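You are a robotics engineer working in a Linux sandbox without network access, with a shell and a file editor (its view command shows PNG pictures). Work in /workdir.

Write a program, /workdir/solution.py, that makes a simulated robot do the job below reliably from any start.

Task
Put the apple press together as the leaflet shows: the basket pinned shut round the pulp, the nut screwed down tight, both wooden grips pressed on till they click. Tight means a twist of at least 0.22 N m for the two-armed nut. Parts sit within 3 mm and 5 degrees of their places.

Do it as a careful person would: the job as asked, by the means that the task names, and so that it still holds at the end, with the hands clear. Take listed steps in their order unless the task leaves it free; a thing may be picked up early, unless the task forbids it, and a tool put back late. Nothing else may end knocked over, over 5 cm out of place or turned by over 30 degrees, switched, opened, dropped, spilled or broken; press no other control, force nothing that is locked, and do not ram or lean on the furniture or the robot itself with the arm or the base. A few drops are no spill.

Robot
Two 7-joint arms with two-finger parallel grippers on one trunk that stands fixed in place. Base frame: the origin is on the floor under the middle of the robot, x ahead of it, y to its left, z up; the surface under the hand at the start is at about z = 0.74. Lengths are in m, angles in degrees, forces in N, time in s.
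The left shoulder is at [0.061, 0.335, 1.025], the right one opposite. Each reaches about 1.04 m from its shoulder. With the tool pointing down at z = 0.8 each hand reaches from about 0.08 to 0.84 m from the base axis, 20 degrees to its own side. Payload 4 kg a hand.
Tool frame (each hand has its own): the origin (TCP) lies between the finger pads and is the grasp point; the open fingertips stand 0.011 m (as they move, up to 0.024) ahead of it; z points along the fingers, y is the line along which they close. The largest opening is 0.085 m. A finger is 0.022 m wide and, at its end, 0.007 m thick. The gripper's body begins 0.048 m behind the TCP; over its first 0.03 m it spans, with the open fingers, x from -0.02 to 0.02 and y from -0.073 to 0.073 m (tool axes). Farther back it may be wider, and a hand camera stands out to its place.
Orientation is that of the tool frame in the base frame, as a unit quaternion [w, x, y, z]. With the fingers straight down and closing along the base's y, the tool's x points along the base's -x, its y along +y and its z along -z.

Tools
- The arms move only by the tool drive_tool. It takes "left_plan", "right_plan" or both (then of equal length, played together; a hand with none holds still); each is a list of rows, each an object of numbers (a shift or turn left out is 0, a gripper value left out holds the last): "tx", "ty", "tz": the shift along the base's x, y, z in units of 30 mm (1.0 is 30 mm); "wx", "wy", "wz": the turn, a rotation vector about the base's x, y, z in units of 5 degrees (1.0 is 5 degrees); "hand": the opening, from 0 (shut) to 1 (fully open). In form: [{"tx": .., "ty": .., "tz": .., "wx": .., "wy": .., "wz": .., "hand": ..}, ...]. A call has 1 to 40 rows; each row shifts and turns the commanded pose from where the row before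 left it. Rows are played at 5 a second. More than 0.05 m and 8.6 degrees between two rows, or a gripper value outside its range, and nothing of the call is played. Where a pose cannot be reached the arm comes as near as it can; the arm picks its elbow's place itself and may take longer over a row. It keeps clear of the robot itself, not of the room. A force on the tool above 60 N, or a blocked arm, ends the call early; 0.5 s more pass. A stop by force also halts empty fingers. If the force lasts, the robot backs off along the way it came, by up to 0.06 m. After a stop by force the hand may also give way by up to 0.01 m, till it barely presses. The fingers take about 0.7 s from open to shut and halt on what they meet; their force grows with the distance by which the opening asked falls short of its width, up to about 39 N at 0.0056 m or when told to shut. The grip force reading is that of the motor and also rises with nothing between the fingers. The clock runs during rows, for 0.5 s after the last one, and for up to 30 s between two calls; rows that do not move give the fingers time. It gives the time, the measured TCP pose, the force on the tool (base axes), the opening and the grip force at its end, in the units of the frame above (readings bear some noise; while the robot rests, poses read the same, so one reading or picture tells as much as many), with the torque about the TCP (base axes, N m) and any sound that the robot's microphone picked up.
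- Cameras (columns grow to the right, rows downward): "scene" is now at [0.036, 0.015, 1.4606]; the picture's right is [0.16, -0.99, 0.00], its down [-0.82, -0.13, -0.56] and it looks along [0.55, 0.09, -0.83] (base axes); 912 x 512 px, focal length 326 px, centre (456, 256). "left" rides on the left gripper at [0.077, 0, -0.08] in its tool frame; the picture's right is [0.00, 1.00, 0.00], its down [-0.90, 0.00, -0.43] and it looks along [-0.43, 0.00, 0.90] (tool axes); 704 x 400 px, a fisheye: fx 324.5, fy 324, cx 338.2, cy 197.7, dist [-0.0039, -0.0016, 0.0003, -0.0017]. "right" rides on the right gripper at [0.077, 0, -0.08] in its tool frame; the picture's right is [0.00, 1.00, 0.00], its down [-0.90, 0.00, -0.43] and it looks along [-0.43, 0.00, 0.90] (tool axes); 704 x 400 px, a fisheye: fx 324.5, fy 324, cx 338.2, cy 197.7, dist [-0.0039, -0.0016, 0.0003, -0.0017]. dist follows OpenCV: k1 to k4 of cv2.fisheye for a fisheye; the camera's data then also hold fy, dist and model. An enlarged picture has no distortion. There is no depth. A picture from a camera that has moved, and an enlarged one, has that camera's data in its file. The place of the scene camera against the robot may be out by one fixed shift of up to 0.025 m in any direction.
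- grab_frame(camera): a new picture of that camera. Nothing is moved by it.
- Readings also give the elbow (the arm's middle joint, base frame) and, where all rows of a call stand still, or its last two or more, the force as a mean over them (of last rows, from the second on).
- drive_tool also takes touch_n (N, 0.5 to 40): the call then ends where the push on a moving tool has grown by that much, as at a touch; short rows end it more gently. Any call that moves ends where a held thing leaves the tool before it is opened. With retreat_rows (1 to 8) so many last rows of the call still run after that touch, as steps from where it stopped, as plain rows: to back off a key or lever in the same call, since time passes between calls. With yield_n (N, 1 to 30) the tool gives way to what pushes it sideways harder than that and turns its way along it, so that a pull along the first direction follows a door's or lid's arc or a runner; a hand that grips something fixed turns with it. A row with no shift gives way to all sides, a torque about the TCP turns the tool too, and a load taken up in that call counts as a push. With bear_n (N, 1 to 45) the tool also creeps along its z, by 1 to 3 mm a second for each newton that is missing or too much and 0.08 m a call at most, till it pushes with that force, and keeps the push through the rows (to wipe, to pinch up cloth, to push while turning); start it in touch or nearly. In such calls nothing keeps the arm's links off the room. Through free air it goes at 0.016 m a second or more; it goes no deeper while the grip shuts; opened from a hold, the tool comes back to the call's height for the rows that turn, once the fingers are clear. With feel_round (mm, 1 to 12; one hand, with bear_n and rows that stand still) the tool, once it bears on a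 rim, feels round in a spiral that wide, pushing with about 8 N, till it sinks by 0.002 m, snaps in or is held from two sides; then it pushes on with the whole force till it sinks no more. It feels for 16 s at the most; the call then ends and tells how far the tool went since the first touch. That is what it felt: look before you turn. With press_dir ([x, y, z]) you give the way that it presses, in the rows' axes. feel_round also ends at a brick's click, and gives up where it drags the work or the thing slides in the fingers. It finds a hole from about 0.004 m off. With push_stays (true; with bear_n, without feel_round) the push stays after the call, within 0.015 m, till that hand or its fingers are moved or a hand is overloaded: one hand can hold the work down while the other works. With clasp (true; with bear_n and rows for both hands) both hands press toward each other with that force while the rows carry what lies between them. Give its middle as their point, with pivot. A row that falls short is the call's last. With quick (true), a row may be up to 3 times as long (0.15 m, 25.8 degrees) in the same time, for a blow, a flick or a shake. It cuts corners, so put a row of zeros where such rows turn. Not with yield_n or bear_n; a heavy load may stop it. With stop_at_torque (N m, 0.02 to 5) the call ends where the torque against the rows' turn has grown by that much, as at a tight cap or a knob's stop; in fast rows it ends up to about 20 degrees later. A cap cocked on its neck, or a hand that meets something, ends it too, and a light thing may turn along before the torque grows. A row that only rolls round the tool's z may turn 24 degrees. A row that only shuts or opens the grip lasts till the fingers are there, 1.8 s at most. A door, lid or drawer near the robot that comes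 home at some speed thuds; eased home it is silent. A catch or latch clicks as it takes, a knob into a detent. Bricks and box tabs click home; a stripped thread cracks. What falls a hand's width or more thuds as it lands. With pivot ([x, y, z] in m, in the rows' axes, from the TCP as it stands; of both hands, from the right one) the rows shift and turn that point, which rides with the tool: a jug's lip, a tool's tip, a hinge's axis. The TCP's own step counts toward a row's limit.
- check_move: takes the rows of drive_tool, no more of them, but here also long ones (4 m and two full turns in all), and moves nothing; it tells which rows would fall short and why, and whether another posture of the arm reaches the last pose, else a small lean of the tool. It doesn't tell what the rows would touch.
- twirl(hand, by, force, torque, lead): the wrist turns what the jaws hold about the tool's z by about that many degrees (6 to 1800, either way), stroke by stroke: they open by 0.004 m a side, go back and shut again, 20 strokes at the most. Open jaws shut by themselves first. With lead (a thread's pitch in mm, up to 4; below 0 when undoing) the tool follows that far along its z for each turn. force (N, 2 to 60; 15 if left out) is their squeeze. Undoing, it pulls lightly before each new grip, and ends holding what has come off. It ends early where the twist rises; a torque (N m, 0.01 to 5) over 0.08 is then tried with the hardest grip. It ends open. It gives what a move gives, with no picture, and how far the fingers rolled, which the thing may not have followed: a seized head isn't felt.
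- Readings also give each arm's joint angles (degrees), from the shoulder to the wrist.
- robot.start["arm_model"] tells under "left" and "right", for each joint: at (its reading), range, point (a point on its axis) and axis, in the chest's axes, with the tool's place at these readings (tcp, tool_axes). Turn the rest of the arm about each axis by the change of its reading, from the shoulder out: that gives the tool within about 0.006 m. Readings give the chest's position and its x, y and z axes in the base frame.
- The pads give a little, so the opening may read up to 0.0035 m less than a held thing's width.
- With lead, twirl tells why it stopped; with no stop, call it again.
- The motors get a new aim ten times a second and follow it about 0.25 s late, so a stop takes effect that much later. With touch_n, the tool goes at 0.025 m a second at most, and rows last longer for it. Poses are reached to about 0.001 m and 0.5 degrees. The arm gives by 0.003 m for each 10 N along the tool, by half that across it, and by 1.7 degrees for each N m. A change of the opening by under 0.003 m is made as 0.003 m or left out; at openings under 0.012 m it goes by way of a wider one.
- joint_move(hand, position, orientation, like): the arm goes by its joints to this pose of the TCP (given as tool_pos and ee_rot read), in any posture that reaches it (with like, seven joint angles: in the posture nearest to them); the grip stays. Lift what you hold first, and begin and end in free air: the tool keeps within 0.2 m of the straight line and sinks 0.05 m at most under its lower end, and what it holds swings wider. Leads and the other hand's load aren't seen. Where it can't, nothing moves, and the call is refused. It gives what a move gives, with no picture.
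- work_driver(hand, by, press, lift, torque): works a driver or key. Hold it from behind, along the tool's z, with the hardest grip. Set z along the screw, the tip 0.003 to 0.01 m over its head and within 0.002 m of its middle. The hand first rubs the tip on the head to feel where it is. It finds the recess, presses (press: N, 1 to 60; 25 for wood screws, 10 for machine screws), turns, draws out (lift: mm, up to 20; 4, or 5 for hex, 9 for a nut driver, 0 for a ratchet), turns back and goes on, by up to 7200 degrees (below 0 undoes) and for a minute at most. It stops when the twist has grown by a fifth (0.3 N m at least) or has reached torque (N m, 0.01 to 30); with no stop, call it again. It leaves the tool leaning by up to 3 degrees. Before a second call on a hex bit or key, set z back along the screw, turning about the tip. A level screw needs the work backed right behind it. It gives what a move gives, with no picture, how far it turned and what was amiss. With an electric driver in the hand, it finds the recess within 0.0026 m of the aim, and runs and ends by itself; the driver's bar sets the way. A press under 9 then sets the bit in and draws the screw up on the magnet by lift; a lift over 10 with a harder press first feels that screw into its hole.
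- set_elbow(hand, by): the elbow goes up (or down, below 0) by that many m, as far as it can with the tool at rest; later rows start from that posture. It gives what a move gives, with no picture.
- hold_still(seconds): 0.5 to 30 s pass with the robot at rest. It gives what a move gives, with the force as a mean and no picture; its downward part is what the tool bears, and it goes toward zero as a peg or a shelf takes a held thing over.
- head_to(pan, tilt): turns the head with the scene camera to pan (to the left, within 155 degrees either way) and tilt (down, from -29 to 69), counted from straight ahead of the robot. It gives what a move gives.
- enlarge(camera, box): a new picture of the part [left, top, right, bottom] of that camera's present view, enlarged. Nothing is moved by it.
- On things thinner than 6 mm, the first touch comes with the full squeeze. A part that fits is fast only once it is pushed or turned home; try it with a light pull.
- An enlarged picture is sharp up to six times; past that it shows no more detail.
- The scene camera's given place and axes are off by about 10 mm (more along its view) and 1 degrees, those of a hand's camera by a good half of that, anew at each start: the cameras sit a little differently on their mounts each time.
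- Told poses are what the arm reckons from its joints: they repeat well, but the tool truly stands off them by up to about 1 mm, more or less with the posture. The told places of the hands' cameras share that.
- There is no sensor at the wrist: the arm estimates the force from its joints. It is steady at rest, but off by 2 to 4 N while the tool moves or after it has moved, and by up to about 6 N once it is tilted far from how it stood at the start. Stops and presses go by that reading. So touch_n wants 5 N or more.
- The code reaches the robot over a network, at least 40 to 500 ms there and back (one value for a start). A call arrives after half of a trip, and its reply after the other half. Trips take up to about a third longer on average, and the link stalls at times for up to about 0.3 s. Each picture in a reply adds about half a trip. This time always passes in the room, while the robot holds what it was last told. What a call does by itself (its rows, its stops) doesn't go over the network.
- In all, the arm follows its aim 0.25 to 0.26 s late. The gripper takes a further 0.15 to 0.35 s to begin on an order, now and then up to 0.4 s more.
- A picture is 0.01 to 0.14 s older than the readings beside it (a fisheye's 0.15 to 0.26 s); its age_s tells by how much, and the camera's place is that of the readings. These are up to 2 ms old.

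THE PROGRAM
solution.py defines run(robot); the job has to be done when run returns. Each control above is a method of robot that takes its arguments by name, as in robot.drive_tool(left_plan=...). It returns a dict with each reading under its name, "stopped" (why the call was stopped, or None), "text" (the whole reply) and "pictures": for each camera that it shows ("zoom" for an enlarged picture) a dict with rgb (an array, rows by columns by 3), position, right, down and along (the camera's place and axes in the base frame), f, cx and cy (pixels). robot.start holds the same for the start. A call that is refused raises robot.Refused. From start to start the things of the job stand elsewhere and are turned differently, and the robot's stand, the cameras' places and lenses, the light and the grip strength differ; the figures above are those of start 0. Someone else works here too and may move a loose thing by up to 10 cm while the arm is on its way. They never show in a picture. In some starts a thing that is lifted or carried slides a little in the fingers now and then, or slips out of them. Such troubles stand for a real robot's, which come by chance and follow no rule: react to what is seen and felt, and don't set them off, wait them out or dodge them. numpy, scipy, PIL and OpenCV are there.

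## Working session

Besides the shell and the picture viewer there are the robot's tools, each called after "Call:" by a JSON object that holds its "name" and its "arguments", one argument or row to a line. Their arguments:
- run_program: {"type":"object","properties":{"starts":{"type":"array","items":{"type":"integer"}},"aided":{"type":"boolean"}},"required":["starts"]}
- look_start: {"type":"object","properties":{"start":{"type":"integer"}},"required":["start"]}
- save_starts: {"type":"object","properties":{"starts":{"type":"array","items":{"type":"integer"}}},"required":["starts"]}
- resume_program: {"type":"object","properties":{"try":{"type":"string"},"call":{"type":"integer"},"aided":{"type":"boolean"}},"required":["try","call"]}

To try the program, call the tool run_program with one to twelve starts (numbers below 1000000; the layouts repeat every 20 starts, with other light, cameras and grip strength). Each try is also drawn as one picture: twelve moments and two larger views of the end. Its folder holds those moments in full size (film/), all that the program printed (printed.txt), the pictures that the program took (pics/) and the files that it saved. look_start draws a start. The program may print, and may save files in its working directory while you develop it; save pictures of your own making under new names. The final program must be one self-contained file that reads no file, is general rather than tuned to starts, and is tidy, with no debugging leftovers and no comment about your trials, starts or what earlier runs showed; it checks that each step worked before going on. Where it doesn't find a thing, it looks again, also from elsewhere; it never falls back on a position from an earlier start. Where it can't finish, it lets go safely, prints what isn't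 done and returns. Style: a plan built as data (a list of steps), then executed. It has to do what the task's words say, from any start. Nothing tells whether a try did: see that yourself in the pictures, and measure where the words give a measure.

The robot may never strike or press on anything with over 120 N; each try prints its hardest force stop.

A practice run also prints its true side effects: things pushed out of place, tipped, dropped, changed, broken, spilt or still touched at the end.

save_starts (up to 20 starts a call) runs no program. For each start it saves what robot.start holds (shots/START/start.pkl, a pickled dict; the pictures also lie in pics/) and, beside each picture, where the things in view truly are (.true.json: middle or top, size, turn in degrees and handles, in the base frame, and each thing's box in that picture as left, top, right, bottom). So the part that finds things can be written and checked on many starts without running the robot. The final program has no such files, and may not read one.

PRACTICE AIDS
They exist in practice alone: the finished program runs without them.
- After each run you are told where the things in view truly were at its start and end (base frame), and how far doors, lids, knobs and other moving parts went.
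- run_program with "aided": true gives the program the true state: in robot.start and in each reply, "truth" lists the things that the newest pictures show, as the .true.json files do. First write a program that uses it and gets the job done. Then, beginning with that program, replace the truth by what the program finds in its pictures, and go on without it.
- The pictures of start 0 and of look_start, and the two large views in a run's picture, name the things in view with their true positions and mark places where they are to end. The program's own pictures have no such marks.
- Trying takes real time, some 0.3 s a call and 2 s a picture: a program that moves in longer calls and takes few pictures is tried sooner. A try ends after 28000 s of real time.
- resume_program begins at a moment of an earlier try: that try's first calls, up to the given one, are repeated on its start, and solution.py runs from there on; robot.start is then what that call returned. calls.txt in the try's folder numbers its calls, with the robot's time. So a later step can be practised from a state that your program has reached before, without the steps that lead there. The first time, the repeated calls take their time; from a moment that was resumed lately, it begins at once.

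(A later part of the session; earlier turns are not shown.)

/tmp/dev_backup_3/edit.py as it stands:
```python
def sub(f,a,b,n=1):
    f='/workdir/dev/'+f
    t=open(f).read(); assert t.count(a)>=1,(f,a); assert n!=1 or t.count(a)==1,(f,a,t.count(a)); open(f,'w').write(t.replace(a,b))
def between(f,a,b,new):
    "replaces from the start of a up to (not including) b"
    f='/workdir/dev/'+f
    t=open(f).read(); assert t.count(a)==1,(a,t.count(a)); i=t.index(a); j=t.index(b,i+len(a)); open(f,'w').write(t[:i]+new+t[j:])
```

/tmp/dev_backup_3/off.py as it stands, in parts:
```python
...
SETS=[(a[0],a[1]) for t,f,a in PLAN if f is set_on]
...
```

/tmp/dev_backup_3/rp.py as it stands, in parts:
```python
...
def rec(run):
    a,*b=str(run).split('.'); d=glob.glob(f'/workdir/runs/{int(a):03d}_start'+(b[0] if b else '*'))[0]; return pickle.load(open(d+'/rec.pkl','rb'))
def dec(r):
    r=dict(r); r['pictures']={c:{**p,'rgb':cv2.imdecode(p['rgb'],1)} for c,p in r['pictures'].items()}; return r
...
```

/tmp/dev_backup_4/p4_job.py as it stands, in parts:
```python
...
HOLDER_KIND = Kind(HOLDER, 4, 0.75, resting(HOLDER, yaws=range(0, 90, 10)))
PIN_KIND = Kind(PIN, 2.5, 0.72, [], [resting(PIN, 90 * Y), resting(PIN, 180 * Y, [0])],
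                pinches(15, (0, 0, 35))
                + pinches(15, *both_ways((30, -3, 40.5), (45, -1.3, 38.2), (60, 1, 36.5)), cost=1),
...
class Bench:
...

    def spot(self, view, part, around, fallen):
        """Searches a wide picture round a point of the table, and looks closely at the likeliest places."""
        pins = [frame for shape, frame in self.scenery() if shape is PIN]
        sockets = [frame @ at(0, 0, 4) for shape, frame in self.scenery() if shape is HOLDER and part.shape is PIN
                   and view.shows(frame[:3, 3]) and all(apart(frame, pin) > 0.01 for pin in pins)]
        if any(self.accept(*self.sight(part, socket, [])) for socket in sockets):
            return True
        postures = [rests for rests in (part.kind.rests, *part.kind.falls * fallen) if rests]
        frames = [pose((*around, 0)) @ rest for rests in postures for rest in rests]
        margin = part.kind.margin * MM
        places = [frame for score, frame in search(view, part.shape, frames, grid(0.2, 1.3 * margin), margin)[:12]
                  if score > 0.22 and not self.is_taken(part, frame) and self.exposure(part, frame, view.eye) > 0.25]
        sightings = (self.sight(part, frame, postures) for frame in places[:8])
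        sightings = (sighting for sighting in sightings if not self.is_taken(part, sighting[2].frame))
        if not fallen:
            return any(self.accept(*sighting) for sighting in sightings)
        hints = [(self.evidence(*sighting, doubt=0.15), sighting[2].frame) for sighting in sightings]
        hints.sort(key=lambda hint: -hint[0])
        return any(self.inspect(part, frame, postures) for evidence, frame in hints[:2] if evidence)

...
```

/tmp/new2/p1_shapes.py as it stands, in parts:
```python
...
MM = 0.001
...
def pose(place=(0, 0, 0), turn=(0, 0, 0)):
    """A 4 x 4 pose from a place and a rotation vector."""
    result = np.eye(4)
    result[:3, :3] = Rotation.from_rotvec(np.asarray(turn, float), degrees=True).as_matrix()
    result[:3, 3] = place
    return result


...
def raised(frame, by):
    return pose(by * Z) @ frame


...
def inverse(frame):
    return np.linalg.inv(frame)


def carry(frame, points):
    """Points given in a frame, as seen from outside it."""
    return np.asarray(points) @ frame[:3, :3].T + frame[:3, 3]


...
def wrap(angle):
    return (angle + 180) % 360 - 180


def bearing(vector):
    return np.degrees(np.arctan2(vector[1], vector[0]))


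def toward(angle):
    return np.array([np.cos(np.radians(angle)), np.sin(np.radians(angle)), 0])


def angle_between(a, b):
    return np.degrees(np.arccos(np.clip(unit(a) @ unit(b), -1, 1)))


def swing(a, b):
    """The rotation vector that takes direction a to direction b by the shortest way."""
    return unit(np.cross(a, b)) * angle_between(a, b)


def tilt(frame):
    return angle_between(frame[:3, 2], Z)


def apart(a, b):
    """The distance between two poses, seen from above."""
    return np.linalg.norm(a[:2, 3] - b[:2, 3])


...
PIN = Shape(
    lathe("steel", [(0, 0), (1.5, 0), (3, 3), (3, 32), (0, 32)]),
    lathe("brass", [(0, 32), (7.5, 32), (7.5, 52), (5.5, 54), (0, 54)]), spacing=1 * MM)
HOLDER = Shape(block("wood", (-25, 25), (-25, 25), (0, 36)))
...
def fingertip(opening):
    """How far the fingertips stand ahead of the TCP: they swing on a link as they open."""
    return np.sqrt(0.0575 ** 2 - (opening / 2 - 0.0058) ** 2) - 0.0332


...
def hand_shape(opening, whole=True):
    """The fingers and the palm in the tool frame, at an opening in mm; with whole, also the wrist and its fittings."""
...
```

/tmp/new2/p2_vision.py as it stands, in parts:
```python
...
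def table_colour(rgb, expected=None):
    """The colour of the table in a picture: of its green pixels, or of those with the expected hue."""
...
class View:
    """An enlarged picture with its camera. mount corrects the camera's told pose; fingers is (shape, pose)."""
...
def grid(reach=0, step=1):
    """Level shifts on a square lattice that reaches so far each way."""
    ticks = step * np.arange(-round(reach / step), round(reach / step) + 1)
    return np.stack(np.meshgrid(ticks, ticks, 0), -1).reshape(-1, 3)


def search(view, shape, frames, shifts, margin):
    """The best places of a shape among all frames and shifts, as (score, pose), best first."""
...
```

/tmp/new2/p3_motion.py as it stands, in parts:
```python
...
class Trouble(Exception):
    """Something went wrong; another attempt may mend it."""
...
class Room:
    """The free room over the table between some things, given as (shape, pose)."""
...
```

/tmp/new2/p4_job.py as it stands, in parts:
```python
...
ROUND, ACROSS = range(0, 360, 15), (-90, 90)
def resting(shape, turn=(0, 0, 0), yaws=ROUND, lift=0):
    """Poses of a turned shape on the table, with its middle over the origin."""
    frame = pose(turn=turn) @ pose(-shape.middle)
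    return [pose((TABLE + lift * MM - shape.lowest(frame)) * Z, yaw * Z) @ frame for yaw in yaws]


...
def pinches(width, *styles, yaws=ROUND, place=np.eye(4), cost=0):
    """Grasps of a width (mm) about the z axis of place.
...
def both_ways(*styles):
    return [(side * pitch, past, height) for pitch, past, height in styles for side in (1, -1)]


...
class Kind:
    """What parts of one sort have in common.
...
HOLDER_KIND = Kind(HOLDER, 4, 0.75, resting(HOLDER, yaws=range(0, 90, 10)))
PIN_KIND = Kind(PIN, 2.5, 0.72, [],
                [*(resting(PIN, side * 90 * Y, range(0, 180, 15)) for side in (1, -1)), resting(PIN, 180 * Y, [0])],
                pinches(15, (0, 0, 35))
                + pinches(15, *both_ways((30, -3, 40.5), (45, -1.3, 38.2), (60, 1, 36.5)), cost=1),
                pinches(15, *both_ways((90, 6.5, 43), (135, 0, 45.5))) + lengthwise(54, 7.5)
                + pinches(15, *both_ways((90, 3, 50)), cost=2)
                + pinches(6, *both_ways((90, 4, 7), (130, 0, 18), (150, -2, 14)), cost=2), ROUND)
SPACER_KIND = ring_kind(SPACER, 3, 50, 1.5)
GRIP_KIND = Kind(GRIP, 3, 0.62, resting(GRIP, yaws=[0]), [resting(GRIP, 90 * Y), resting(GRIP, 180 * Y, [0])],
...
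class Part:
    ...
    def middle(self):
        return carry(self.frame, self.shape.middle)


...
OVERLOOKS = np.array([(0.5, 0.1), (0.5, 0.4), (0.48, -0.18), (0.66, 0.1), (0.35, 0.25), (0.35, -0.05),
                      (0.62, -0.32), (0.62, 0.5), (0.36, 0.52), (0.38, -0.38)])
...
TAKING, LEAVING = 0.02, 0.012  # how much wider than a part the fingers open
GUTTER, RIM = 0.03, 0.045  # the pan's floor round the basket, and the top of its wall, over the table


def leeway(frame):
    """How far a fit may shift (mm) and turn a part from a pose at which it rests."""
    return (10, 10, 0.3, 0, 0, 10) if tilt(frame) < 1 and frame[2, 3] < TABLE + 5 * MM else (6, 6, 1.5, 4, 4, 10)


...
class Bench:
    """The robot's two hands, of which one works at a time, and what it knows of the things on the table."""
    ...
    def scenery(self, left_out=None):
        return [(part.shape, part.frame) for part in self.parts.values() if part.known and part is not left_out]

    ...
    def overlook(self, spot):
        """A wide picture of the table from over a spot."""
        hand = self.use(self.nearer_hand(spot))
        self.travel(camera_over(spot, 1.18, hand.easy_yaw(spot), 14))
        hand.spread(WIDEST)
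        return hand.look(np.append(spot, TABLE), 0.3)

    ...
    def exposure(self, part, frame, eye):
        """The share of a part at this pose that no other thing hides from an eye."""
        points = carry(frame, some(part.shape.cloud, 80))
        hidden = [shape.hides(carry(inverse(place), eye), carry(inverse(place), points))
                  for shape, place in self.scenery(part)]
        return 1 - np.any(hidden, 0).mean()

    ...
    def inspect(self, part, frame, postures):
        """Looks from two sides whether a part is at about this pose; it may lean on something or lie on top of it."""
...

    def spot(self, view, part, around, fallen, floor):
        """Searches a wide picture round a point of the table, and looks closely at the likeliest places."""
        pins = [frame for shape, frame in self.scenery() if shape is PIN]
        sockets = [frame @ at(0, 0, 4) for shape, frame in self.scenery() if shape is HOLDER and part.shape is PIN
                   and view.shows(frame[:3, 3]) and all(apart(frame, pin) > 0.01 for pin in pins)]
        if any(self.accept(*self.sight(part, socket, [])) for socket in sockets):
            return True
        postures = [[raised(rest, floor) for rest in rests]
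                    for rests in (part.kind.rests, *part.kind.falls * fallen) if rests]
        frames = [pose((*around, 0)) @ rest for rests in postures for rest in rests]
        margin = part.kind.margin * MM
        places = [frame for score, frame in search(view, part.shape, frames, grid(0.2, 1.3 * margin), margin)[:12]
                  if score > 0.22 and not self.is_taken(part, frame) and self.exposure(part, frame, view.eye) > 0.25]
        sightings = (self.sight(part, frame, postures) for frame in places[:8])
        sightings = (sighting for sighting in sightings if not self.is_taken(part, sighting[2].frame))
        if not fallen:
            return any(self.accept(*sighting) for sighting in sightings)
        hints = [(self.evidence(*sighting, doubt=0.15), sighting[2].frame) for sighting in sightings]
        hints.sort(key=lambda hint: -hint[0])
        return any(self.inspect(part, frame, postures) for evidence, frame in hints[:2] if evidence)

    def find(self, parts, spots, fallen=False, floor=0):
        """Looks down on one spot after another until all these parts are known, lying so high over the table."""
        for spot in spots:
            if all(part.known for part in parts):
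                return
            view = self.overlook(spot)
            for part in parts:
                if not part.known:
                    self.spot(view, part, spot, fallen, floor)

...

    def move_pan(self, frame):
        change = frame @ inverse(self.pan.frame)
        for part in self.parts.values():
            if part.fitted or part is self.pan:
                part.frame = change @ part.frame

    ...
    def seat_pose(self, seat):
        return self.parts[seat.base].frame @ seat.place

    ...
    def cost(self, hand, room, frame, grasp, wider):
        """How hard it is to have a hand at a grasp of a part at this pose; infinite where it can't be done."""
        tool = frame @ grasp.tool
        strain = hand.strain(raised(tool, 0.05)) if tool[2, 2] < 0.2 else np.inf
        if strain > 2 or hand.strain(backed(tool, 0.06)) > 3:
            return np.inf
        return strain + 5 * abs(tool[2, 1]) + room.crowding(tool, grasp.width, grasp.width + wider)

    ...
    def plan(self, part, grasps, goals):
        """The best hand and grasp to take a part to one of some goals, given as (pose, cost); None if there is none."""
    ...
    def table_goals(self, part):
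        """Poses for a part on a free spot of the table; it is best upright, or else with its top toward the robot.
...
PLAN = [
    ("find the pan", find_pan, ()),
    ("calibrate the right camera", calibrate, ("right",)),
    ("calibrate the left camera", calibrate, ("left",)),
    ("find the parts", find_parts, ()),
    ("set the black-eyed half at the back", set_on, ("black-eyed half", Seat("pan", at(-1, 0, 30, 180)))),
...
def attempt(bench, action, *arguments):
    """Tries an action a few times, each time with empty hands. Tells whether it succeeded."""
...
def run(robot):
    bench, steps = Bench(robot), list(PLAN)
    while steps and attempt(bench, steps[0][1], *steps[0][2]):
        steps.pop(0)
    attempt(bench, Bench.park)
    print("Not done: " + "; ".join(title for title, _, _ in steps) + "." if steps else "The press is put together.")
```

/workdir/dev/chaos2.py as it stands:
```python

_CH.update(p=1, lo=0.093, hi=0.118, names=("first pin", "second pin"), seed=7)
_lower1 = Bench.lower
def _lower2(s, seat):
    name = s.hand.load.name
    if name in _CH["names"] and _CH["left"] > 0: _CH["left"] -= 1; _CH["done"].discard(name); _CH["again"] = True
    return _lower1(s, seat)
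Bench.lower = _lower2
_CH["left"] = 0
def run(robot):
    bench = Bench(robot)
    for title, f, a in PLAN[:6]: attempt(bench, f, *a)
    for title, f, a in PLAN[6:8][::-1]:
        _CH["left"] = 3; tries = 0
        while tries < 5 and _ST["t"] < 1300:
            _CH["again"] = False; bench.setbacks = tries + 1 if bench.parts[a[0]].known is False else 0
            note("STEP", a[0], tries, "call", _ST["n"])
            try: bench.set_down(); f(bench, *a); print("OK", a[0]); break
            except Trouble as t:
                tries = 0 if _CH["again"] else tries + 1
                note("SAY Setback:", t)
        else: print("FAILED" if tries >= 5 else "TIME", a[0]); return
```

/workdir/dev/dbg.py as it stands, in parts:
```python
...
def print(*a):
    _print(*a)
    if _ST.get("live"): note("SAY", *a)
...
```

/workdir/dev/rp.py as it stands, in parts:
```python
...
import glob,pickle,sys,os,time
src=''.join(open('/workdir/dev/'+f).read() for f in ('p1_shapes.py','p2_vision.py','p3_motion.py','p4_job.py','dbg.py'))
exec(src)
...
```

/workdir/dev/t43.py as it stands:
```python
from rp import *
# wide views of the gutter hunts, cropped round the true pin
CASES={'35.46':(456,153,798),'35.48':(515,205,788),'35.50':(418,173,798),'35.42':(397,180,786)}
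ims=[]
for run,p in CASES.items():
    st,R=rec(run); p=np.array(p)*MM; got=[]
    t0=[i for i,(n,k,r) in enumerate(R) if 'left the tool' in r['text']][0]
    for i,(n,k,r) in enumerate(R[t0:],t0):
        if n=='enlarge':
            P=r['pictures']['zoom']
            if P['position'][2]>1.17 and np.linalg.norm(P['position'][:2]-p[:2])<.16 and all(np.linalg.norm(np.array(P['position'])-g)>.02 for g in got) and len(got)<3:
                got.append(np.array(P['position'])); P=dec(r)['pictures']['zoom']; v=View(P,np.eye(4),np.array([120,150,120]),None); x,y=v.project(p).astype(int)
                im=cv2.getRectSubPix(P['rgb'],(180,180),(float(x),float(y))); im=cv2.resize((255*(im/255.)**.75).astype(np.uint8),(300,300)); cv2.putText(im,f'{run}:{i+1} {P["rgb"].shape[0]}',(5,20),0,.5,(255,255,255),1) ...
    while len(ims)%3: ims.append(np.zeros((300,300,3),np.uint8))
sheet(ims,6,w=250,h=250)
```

View /tmp/a.png

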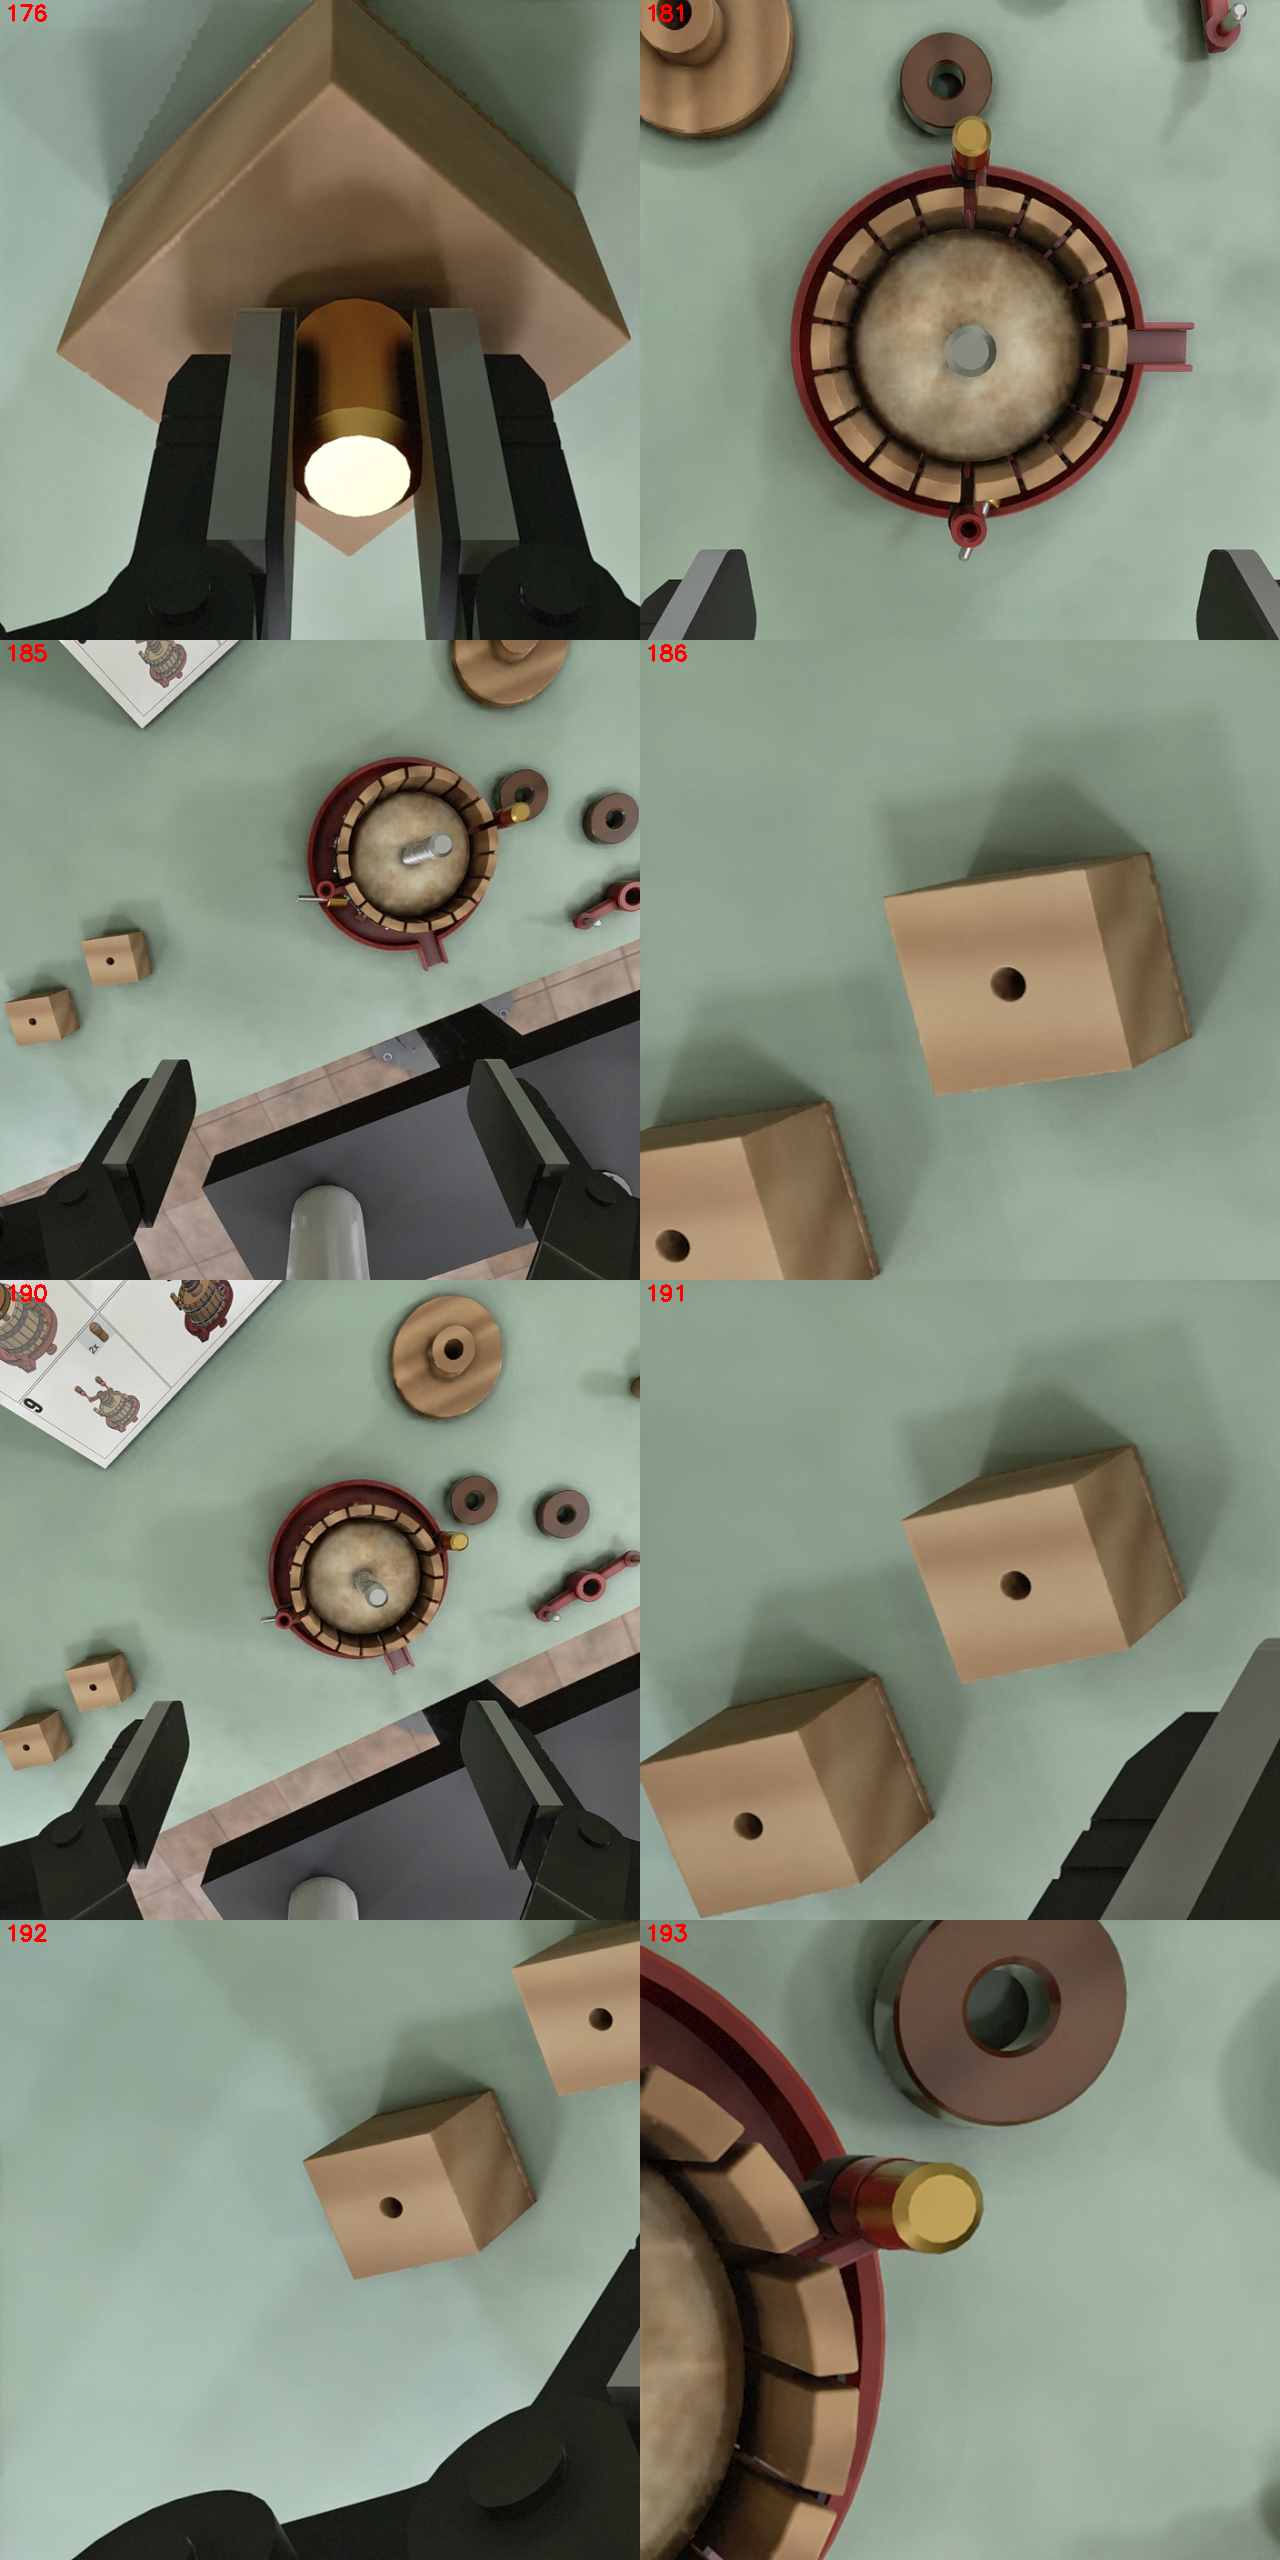

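```bash
cd /workdir/dev && rm /tmp/a.png && sed -i "s/t0=\[i for i.*/t0=150/" t43.py && python t43.py && ls /tmp/a.png
```

```text
/tmp/a.png
```

View /tmp/a.png

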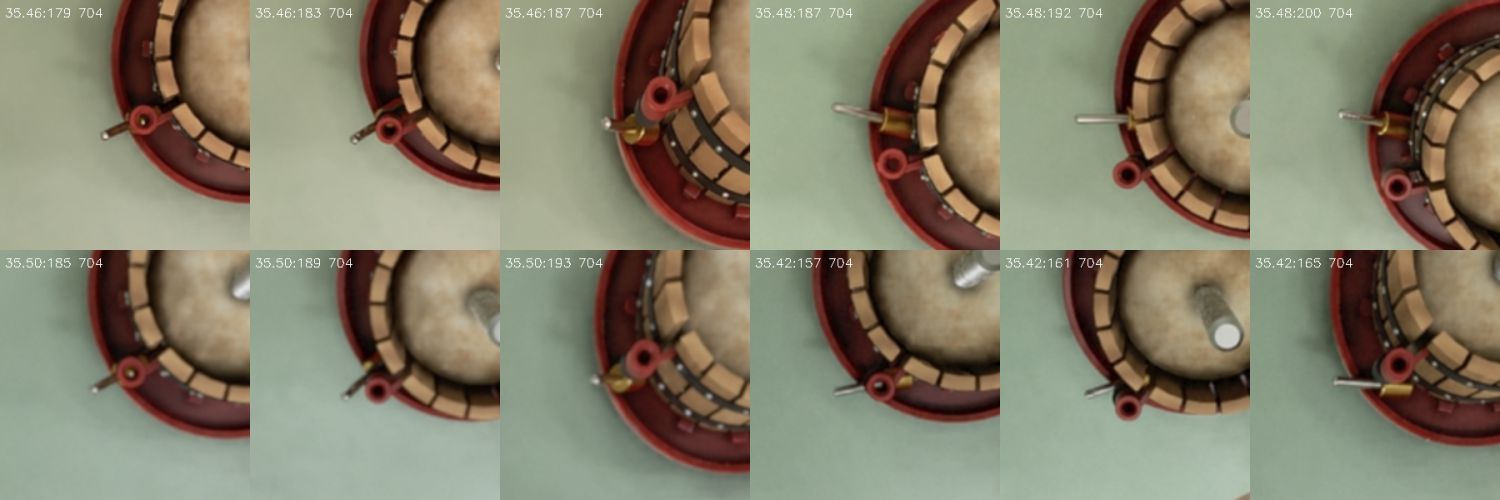

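```bash
cd /workdir/dev && cat > t44.py <<'EOF'
from rp import *
import re,types
from multiprocessing import Pool
CASES={'35.46':(456,153,798),'35.48':(515,205,788),'35.50':(418,173,798),'35.42':(397,180,786),'35.45':(505,155,797),'34.10':None,'34.15':None,'34.3':None}
def load(run):
    a,b=run.split('.'); d=f'/workdir/runs/{int(a):03d}_start{b}'; st,R=rec(run); S=pickle.load(open(d+'/states.pkl','rb'))[-1]
    bench=Bench(types.SimpleNamespace(start=st))
    for k,(f,kn,fi) in S['parts'].items(): p=bench.parts[k]; p.frame,p.known,p.fitted=f,kn,fi
    for name,seat in [(x[0],x[1]) for t,f,x in PLAN if f is set_on][:2]: p=bench.parts[name]; p.frame=bench.seat_pose(seat); p.known=p.fitted=True
    for k in ('first pin','second pin'): bench.parts[k].known=False
    views=[]; cur=None
    for i,(n,k,r) in enumerate(R):
        if n!='enlarge' or i<120: continue
        T=[t for t in r.get('truth',[]) if 'brass' in t['name'] and .775<t['centre'][2]<.81 and t['tilt']>95]
        if not T: continue
        P=r['pictures']['zoom']; c=np.array(T[0]['centre'])
        if k['box'][2]-k['box'][0]>330 and P['position'][2]>1.17 and np.linalg.norm(P['position'][:2]-c[:2])<.3 and all(np.linalg.norm(np.array(P['position'])-v.told[:3,3])>.02 for _,v,*_ in views):
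            P=dec(r)['pictures']['zoom']; h=k['camera']; views.append((i+1,View(P,S['mounts'][h],table_colour(P['rgb'],S['tables'][h]),(hand_shape(85,False),pose((0,0,9)))),c,T[0]['tilt']))
    return bench,views
def case(run):
    b,views=load(run); p=b.parts['first pin']; out=[]
    for n,v,c,t in views:
        frames=[pose((*b.pan.frame[:2,3],GUTTER))@r for s in SLOPES for r in resting(PIN,(90+s)*Y)]+[pose((*b.pan.frame[:2,3],GUTTER))@resting(PIN,180*Y,[0])[0]]
        g=grid(.1,3.25*MM); g=g[abs(np.linalg.norm(g,axis=1)-.083)<.015]
        F=search(v,PIN,frames,g,2.5*MM)[:12]
        k=[i for i,(s,f) in enumerate(F) if np.linalg.norm(carry(f,PIN.middle)-c)<.02]
        out_=toward(bearing(c-b.pan.frame[:3,3])); d=v.eye-c
        out.append('#%d out%.0f '%(n,np.degrees(np.arctan2(d@out_,d[2])))+('rank%d s%.2f t%.0f/%.0f e%.1f'%(k[0],F[k[0]][0],tilt(F[k[0]][1]),t,b.exposure(p,F[k[0]][1],v.eye)) if k else '-')+' best%.2f'%max(s for i,(s,f) in enumerate(F) if i not in k))
    return run+' '+' | '.join(out)
SLOPES=(10,25,50)
exec(os.environ.get('X',''))
if __name__=='__main__':
    with Pool(8) as P: print('\n'.join(P.map(case,CASES)))
EOF
time python t44.py
```

```text
35.46 #124 out2 rank0 s0.26 t180/140 e0.6 best0.24 | #128 out2 rank2 s0.23 t180/140 e0.4 best0.25 | #133 out-8 rank0 s0.28 t140/140 e0.8 best0.22 | #138 out-27 rank1 s0.20 t115/140 e0.0 best0.21 | #142 out32 rank0 s0.40 t140/140 e1.0 best0.26 | #151 out-26 rank5 s0.20 t140/140 e0.0 best0.24 | #179 out-1 - best0.24 | #183 out-8 - best0.20 | #187 out14 rank0 s0.34 t180/140 e0.5 best0.26
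35.48 #124 out-5 - best0.25 | #128 out5 - best0.26 | #134 out25 rank0 s0.24 t140/116 e1.0 best0.22 | #138 out-7 rank0 s0.27 t140/116 e1.0 best0.27 | #151 out-29 rank7 s0.20 t115/116 e0.4 best0.23 | #159 out-21 rank11 s0.17 t100/116 e0.1 best0.25 | #187 out-3 rank0 s0.31 t180/116 e1.0 best0.26 | #192 out-15 rank0 s0.23 t180/116 e0.4 best0.22 | #196 out-3 - best0.23
35.50 #126 out3 rank0 s0.25 t180/141 e0.5 best0.23 | #130 out-1 rank0 s0.26 t180/141 e0.6 best0.24 | #135 out-28 rank1 s0.20 t140/141 e0.0 best0.22 | #139 out28 rank0 s0.30 t140/141 e0.9 best0.23 | #143 out-16 rank0 s0.31 t140/141 e0.9 best0.24 | #148 out-24 rank0 s0.27 t140/141 e0.2 best0.27 | #155 out-27 rank3 s0.22 t140/141 e0.0 best0.24 | #185 out-2 - best0.24 | #189 out-13 rank5 s0.18 t115/141 e0.6 best0.20 | #193 out12 rank0 s0.37 t180/141 e0.4 best0.28
35.42 #133 out-1 - best0.22 | #137 out12 rank1 s0.24 t140/113 e0.4 best0.25 | #141 out-17 rank0 s0.21 t140/113 e0.0 best0.20 | #145 out7 rank1 s0.27 t140/113 e0.9 best0.33 | #157 out-5 rank11 s0.18 t100/113 e0.6 best0.22 | #186 out-5 - best0.22 | #191 out-25 rank0 s0.21 t140/113 e0.0 best0.19 | #195 out-25 rank8 s0.16 t115/113 e0.2 best0.28 | #199 out22 rank0 s0.30 t140/113 e1.0 best0.20 | #204 out-19 rank0 s0.24 t140/113 e0.2 best0.23 | #211 out-29 rank0 s0.29 t140/113 e0.0 best0.21
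35.45 #124 out1 rank0 s0.33 t180/180 e0.9 best0.24 | #128 out-8 rank1 s0.21 t180/180 e0.6 best0.21 | #132 out-13 rank3 s0.20 t180/180 e0.3 best0.21 | #136 out7 rank0 s0.33 t180/180 e1.0 best0.29
34.10 #208 out-0 - best0.33 | #228 out-28 rank1 s0.25 t100/102 e0.0 best0.26
34.15 #121 out-25 rank0 s0.19 t140/102 e0.0 best0.16 | #126 out-13 rank0 s0.30 t140/102 e0.6 best0.29 | #130 out20 rank1 s0.30 t140/102 e1.0 best0.36 | #155 out9 rank0 s0.33 t140/102 e1.0 best0.31 | #173 out0 rank0 s0.35 t180/102 e1.0 best0.33 | #179 out-11 rank1 s0.30 t100/102 e0.5 best0.32 | #184 out18 rank0 s0.33 t140/102 e1.0 best0.32
34.3 #128 out-3 rank0 s0.36 t180/180 e1.0 best0.30 | #133 out-7 rank0 s0.35 t180/180 e1.0 best0.29 | #139 out-21 rank2 s0.19 t140/180 e0.0 best0.21 | #143 out24 rank0 s0.33 t180/180 e0.9 best0.28 | #149 out-9 - best0.19 | #153 out26 rank0 s0.36 t140/180 e1.0 best0.26 | #178 out9 rank0 s0.46 t180/180 e1.0 best0.27 | #220 out-2 rank0 s0.30 t180/115 e0.9 best0.22
real	0m38.613s
user	1m3.794s
sys	0m3.325s
```

```bash
cd /workdir/dev && python - <<'EOF'
from edit import *
f='p4_job.py'
sub(f,'''PIN_KIND = Kind(PIN, 2.5, 0.72, [],
                [*(resting(PIN, side * 90 * Y, range(0, 180, 15)) for side in (1, -1)), resting(PIN, 180 * Y, [0])],
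''','''PIN_KIND = Kind(PIN, 2.5, 0.72, [], [resting(PIN, 90 * Y), resting(PIN, 180 * Y, [0])],
''')
sub(f,'def spot(self, view, part, around, fallen, floor):','def spot(self, view, part, around, fallen):')
sub(f,'''        postures = [[raised(rest, floor) for rest in rests]
                    for rests in (part.kind.rests, *part.kind.falls * fallen) if rests]
''','''        postures = [rests for rests in (part.kind.rests, *part.kind.falls * fallen) if rests]
''')
between(f,'    def find(self, parts, spots, fallen=False, floor=0):','    def move_pan(','''    def spot_in_gutter(self, view, pin):
        """Searches a wide picture for the head of a pin in the pan's gutter, and looks closely at how it leans."""
        pan = pose(self.pan.frame[:3, 3] * (1, 1, 0))
        ring = np.array([radius * MM * toward(side) for radius in (72, 76, 80) for side in range(0, 360, 2)])
        for score, frame in search(view, PIN, [pan @ rest for rest in LEANING], ring, pin.kind.margin * MM)[:4]:
            if score > 0.23 and self.exposure(pin, frame, view.eye) > 0.7:
                head = pose(carry(frame, PIN_HEAD) * (1, 1, 0))
                outward = [[rest] for rest in LEANING if apart(head @ rest, pan) >= apart(head, pan)]
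                return self.inspect(pin, head @ LEANING[0], outward)
        return False

    def find(self, parts, spots, fallen=False):
        """Looks down on one spot of the table after another until all these parts are known."""
        for spot in spots:
            if all(part.known for part in parts):
                return
            view = self.overlook(spot)
            for part in parts:
                if not part.known and not self.spot(view, part, spot, fallen) and fallen and part.shape is PIN:
                    self.spot_in_gutter(view, part)

    def find_again(self, part):
        """Searches for a part that has moved or fallen, in widening circles from where it was.

        A pin may have gone with its holder, or stand in one that hasn't been found yet.
        """
        last = self.pan.middle[:2] if part.frame is None else np.clip(part.middle[:2], (0.32, -0.42), (0.68, 0.55))
        holders = [other for other in self.parts.values() if other.shape is HOLDER and part.shape is PIN]
        for holder in holders:
            holder.known = holder.known and np.linalg.norm(holder.middle[:2] - last) > 0.02
        for spot in (last, *sorted(OVERLOOKS, key=lambda spot: np.linalg.norm(spot - last))):
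            self.find([*holders, part], [spot], fallen=True)
            if part.known:
                return
        raise Trouble(f"the {part.name} is nowhere to be seen")

''')
sub(f,'''over the table


def leeway''','''over the table
PIN_HEAD = 0.043 * Z
LEANING = [pose(GUTTER * Z - carry(rest, PIN_HEAD) * (1, 1, 0)) @ rest  # a pin in the gutter, about its head
           for pitch in (180, 140, 115, 100) for rest in resting(PIN, pitch * Y, ROUND if pitch < 180 else [0])]


def leeway''')
EOF
grep -n "def find_again" -A16 /tmp/dev_backup_4/p4_job.py | tail -7
cat > t45.py <<'EOF'
from t44 import *
def case(run):
    b,views=load(run); p=b.parts['first pin']; out=[]
    for n,v,c,t in views:
        pan = pose(b.pan.frame[:3, 3] * (1, 1, 0))
        ring = np.array([radius * MM * toward(side) for radius in (72, 76, 80) for side in range(0, 360, 2)])
        F=[(s,f) for s,f in search(v, PIN, [pan @ rest for rest in LEANING], ring, 2.5 * MM)[:4] if s>.2 and b.exposure(p,f,v.eye)>.7]
        out.append(' '.join('%s%.2f'%('T' if np.linalg.norm(carry(f,PIN_HEAD)-c)<.028 else 'x',s) for s,f in F))
    return run+' '+' | '.join(out)
with Pool(8) as P: print('\n'.join(P.map(case,CASES)))
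EOF
time python t45.py
```

```text
352-            self.find([*holders, part], [spot], fallen=True)
353-            if part.known:
354-                return
355-        raise Trouble(f"the {part.name} is nowhere to be seen")
356-
357-    def move_pan(self, frame):
358-        change = frame @ inverse(self.pan.frame)
35.46  |  |  |  | T0.37 T0.25 T0.25 T0.25 |  |  |  | T0.22
35.48  |  | T0.22 | T0.27 T0.22 T0.21 |  |  | T0.31 T0.24 |  | 
35.50  |  |  | T0.29 T0.22 T0.21 | T0.21 |  |  |  |  | T0.24
35.42 T0.23 |  |  | T0.32 T0.22 |  |  |  |  | T0.28 |  | 
35.45 T0.34 T0.23 | T0.23 |  | T0.36
34.10 T0.31 T0.24 | 
34.15  |  | T0.33 T0.28 T0.22 T0.22 | T0.32 T0.30 T0.29 T0.26 | T0.38 T0.32 T0.30 T0.24 |  | T0.31 T0.29 T0.26 T0.25
34.3 T0.34 T0.31 T0.28 | T0.37 T0.25 |  | T0.32 T0.27 T0.25 T0.24 |  | T0.35 T0.26 | T0.46 T0.28 T0.26 | T0.29 T0.22 T0.22
real	0m24.007s
user	0m38.225s
sys	0m3.519s
```

```bash
cd /workdir/dev && sed -i 's/if score > 0.23 and self.exposure(pin/if score > 0.2 and self.exposure(pin/' p4_job.py && cat > t46.py <<'EOF'
from t44 import *
import t40
def cases(run):
    a,s=run.split('.'); L=open(f'/workdir/runs/{int(a):03d}_start{s}/log.txt').read().split('\n'); out=[]; fits=[]; F=None
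    for l in L:
        m=re.search(r'fit #\d+ PIN q (\S+) \[ *(\S+) +(\S+) +(\S+) *\]',l)
        if m: fits.append(np.array(list(map(float,m.groups()))))
        m=re.search(r'> inspect \w+ pin True \[ *(\S+) +(\S+) +(\S+) *\] tilt (\S+)',l)
        if m:
            mid=np.array(list(map(float,m.groups()[:3]))); tip=max((f for f in fits[-40:] if abs(np.linalg.norm(f[1:]-mid)-27)<.3),key=lambda f:f[0])[1:]
            F=pose(tip*MM,swing(Z,mid-tip) if angle_between(Z,mid-tip)<179.9 else 180*Y)
        if "can't get" in l and F is not None and all(apart(F,G)>.02 for G in out): out.append(F)
    return out
def why(job):
    run,i=job; b,_=load(run); F=cases(run)[i]; p=b.parts['first pin']; p.frame,p.known=F,True; room=Room(b.scenery(p)); seat=t40.SETS[2][1]
    d=inverse(b.pan.frame)@F; mid=carry(d,PIN.middle); info='%s r%.0f/az%.0f/ax%.0f/t%.0f at %s'%(run,np.linalg.norm(mid[:2])/MM,bearing(mid),wrap(bearing(d[:3,2])-bearing(mid)),tilt(F),np.round(p.middle[:2]/MM))
    res={}
    for w,hs in ((15,(35,38,41,44,47,50,53,56)),(6,(0,4,8,12,16,20))):
      for pitch in range(0,181,15):
        for past in (-6,-3,0,3,6):
          for hgt in hs:
            if not useful(w,pitch,past,hgt): continue
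            c=min(b.cost(h,room,F,g,TAKING) for g in pinches(w,*both_ways((pitch or .01,past,hgt))) for h in b.hands.values())
            if c<np.inf: res[(w,pitch,past,hgt)]=c
    for pitch in (0,15,30,45,60,75):
      for past in (-9,-6,-3,0,2,5):
        for hgt in (-6.5,-4,-1,2):
            if hgt-11.5*np.sin(np.radians(pitch))<-7: continue
            c=min(b.cost(h,room,F,g,TAKING) for g in pinches(54,*both_ways((pitch or .01,past,hgt)),yaws=ACROSS,place=pose(27*MM*Z,-90*Y)) for h in b.hands.values())
            if c<np.inf and useful(54,pitch,past,hgt): res[(54,pitch,past,hgt)]=c
    now=b.plan(p,[*p.kind.grasps,*p.kind.aids],b.table_goals(p))
    return info+' now:%s n=%d '%(bool(now),len(res))+' '.join('%d,%d,%d,%g:%.1f'%(*k,res[k]) for k in sorted(res,key=res.get)[:7])
def useful(w,pitch,past,hgt):
    "the pad covers enough of the line of contact"
    g=pinches(w,(pitch or .01,past,hgt),yaws=[0])[0]; z=np.arange(32,52,1.) if w==15 else np.arange(3,26,1.) if w==6 else np.zeros(1)
    q=carry(inverse(g.tool),z[:,None]*Z*MM)/MM; tip=fingertip(w*MM)/MM; m=(abs(q[:,0])<10)&(q[:,2]<tip-1.5)&(q[:,2]>tip-36)
    if w==6:
        h=carry(inverse(g.tool),np.array([[x,0,32.] for x in (-4,0,4)])*MM)/MM
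        if ((abs(h[:,0])<12)&(h[:,2]<tip+1)).any(): return False
    return m.sum()>=(6 if w<50 else 1)
if __name__=='__main__':
    J=[(r,i) for r in '35.41 35.42 35.43 35.44 35.45 35.47 34.10 34.2 34.8 34.15'.split() for i in range(len(cases(r)))]
    with Pool(8) as P: print('\n'.join(P.map(why,J,1)))
EOF
time timeout 570 python t46.py
```

```text
35.41 r245/az-116/ax116/t91 at [562. 301.] now:True n=53 15,105,3,56:0.2 15,105,3,53:0.2 6,90,3,0:0.2 6,90,6,0:0.2 6,90,3,4:0.2 15,105,3,50:0.2 6,90,6,4:0.2
35.41 r111/az-100/ax-117/t89 at [470. 194.] now:False n=8 6,90,3,0:1.2 6,105,3,4:1.3 6,105,3,8:1.3 6,105,3,12:1.4 6,105,3,16:1.7 6,120,0,12:1.8 6,120,0,16:1.8
35.42 r55/az-97/ax49/t107 at [416. 155.] now:False n=0 
35.42 r75/az-83/ax-164/t166 at [392. 166.] now:True n=7 6,165,-6,16:1.6 15,120,3,35:1.6 6,165,-6,12:1.6 6,165,-6,20:1.8 6,150,-3,12:2.1 6,150,-3,16:2.1 6,150,-3,20:2.1
35.43 r231/az-133/ax64/t89 at [749. 216.] now:False n=0 
35.44 r127/az-10/ax57/t90 at [420. 154.] now:False n=1 15,45,0,41:0.9
35.45 r71/az-80/ax81/t180 at [504. 154.] now:False n=1 15,120,3,35:1.4
35.47 r87/az-42/ax95/t88 at [461. 167.] now:False n=0 
34.10 r133/az96/ax3/t87 at [473. -42.] now:False n=4 6,60,0,4:0.7 6,45,-3,0:0.7 6,75,3,8:0.9 6,75,3,12:1.0
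34.2 r199/az57/ax29/t88 at [406. -96.] now:True n=27 15,60,3,47:0.7 15,45,-3,38:0.7 15,45,0,41:0.7 15,75,3,50:0.8 15,60,0,41:0.8 15,75,6,53:0.8 15,60,3,44:0.8
34.8 r98/az-131/ax131/t93 at [550. 197.] now:False n=2 6,120,6,4:0.6 6,120,0,12:1.8
34.15 r76/az-21/ax-103/t102 at [437. 150.] now:False n=0 
real	1m58.736s
user	3m36.303s
sys	0m2.457s
```

```bash
cd /workdir/dev && python - <<'EOF'
from edit import *
f='p4_job.py'
sub(f,'''                + pinches(15, *both_ways((90, 3, 50)), cost=2)
                + pinches(6, *both_ways((90, 4, 7), (130, 0, 18), (150, -2, 14)), cost=2), ROUND)
''','''                + pinches(15, *both_ways((45, 0, 41), (90, 3, 50), (120, 3, 35)), cost=2)
                + pinches(6, *both_ways((60, 0, 4), (90, 4, 7), (105, 3, 8), (120, 0, 12), (135, -1, 17), (150, -2, 14),
                                        (165, -6, 16)), cost=2), ROUND)
''')
EOF
sed -i 's/lo=0.093, hi=0.118/lo=0.088, hi=0.104/; s/seed=7/seed=11/; s/_ST\["t"\] < 1300/_ST["t"] < 1100/; s/a\[0\]); return$/a[0])/; s/PLAN\[6:8\]\[::-1\]/PLAN[6:8]/; s/while tries < 5/while tries < 3/; s/if tries >= 5/if tries >= 3/' chaos2.py && sed -i 's/^    for title, f, a in PLAN\[6:8\]:/    for title, f, a in PLAN[6:8]:\n        _attempt2(bench)/' chaos2.py && cat >> chaos2.py <<'EOF'
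def _attempt2(bench): attempt(bench, lambda bench: None)
EOF
tail -16 chaos2.py; timeout 500 python t40.py gutter head near 2>&1 | grep -v "first miss" | cut -c1-420; sh build.sh chaos.py chaos2.py | head -1
```

```text
_CH["left"] = 0
def run(robot):
    bench = Bench(robot)
    for title, f, a in PLAN[:6]: attempt(bench, f, *a)
    for title, f, a in PLAN[6:8]:
        _attempt2(bench)
        _CH["left"] = 3; tries = 0
        while tries < 3 and _ST["t"] < 1100:
            _CH["again"] = False; bench.setbacks = tries + 1 if bench.parts[a[0]].known is False else 0
            note("STEP", a[0], tries, "call", _ST["n"])
            try: bench.set_down(); f(bench, *a); print("OK", a[0]); break
            except Trouble as t:
                tries = 0 if _CH["again"] else tries + 1
                note("SAY Setback:", t)
        else: print("FAILED" if tries >= 3 else "TIME", a[0])
def _attempt2(bench): attempt(bench, lambda bench: None)
gutter ok 79/80 {'+': 72, 'mm+': 7, 'mmmmN': 1} | {(6, 105): 15, (6, 135): 11, (6, 120): 23, (6, 150): 15, (6, 90): 15} | fails r83/az-81/ax119/t119 176s
head ok 76/80 {'+': 62, 'mm+': 8, 'm+': 6, 'mmmmm': 2, 'mmNN': 1, 'mmmmN': 1} | {(6, 105): 17, (6, 120): 43, (6, 150): 3, (6, 165): 2, (6, 135): 10, (15, 120): 1} | fails r74/az108/ax-0/t180 r76/az108/ax0/t180 r78/az106/ax0/t180 r78/az69/ax0/t180 252s
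near ok 77/80 {'+': 77, 'mmNN': 1, 'NN': 2} | {(54, 90): 23, (6, 105): 6, (6, 150): 1, (15, 45): 10, (15, 90): 7, (6, 90): 8, (15, 135): 5, (15, 60): 9, (15, 30): 8} | fails r103/az-101/ax127/t90 r107/az-26/ax-84/t90 r125/az-156/ax-29/t90 64s
ok [[ 0.   -0.9  -0.43  0.08]
```

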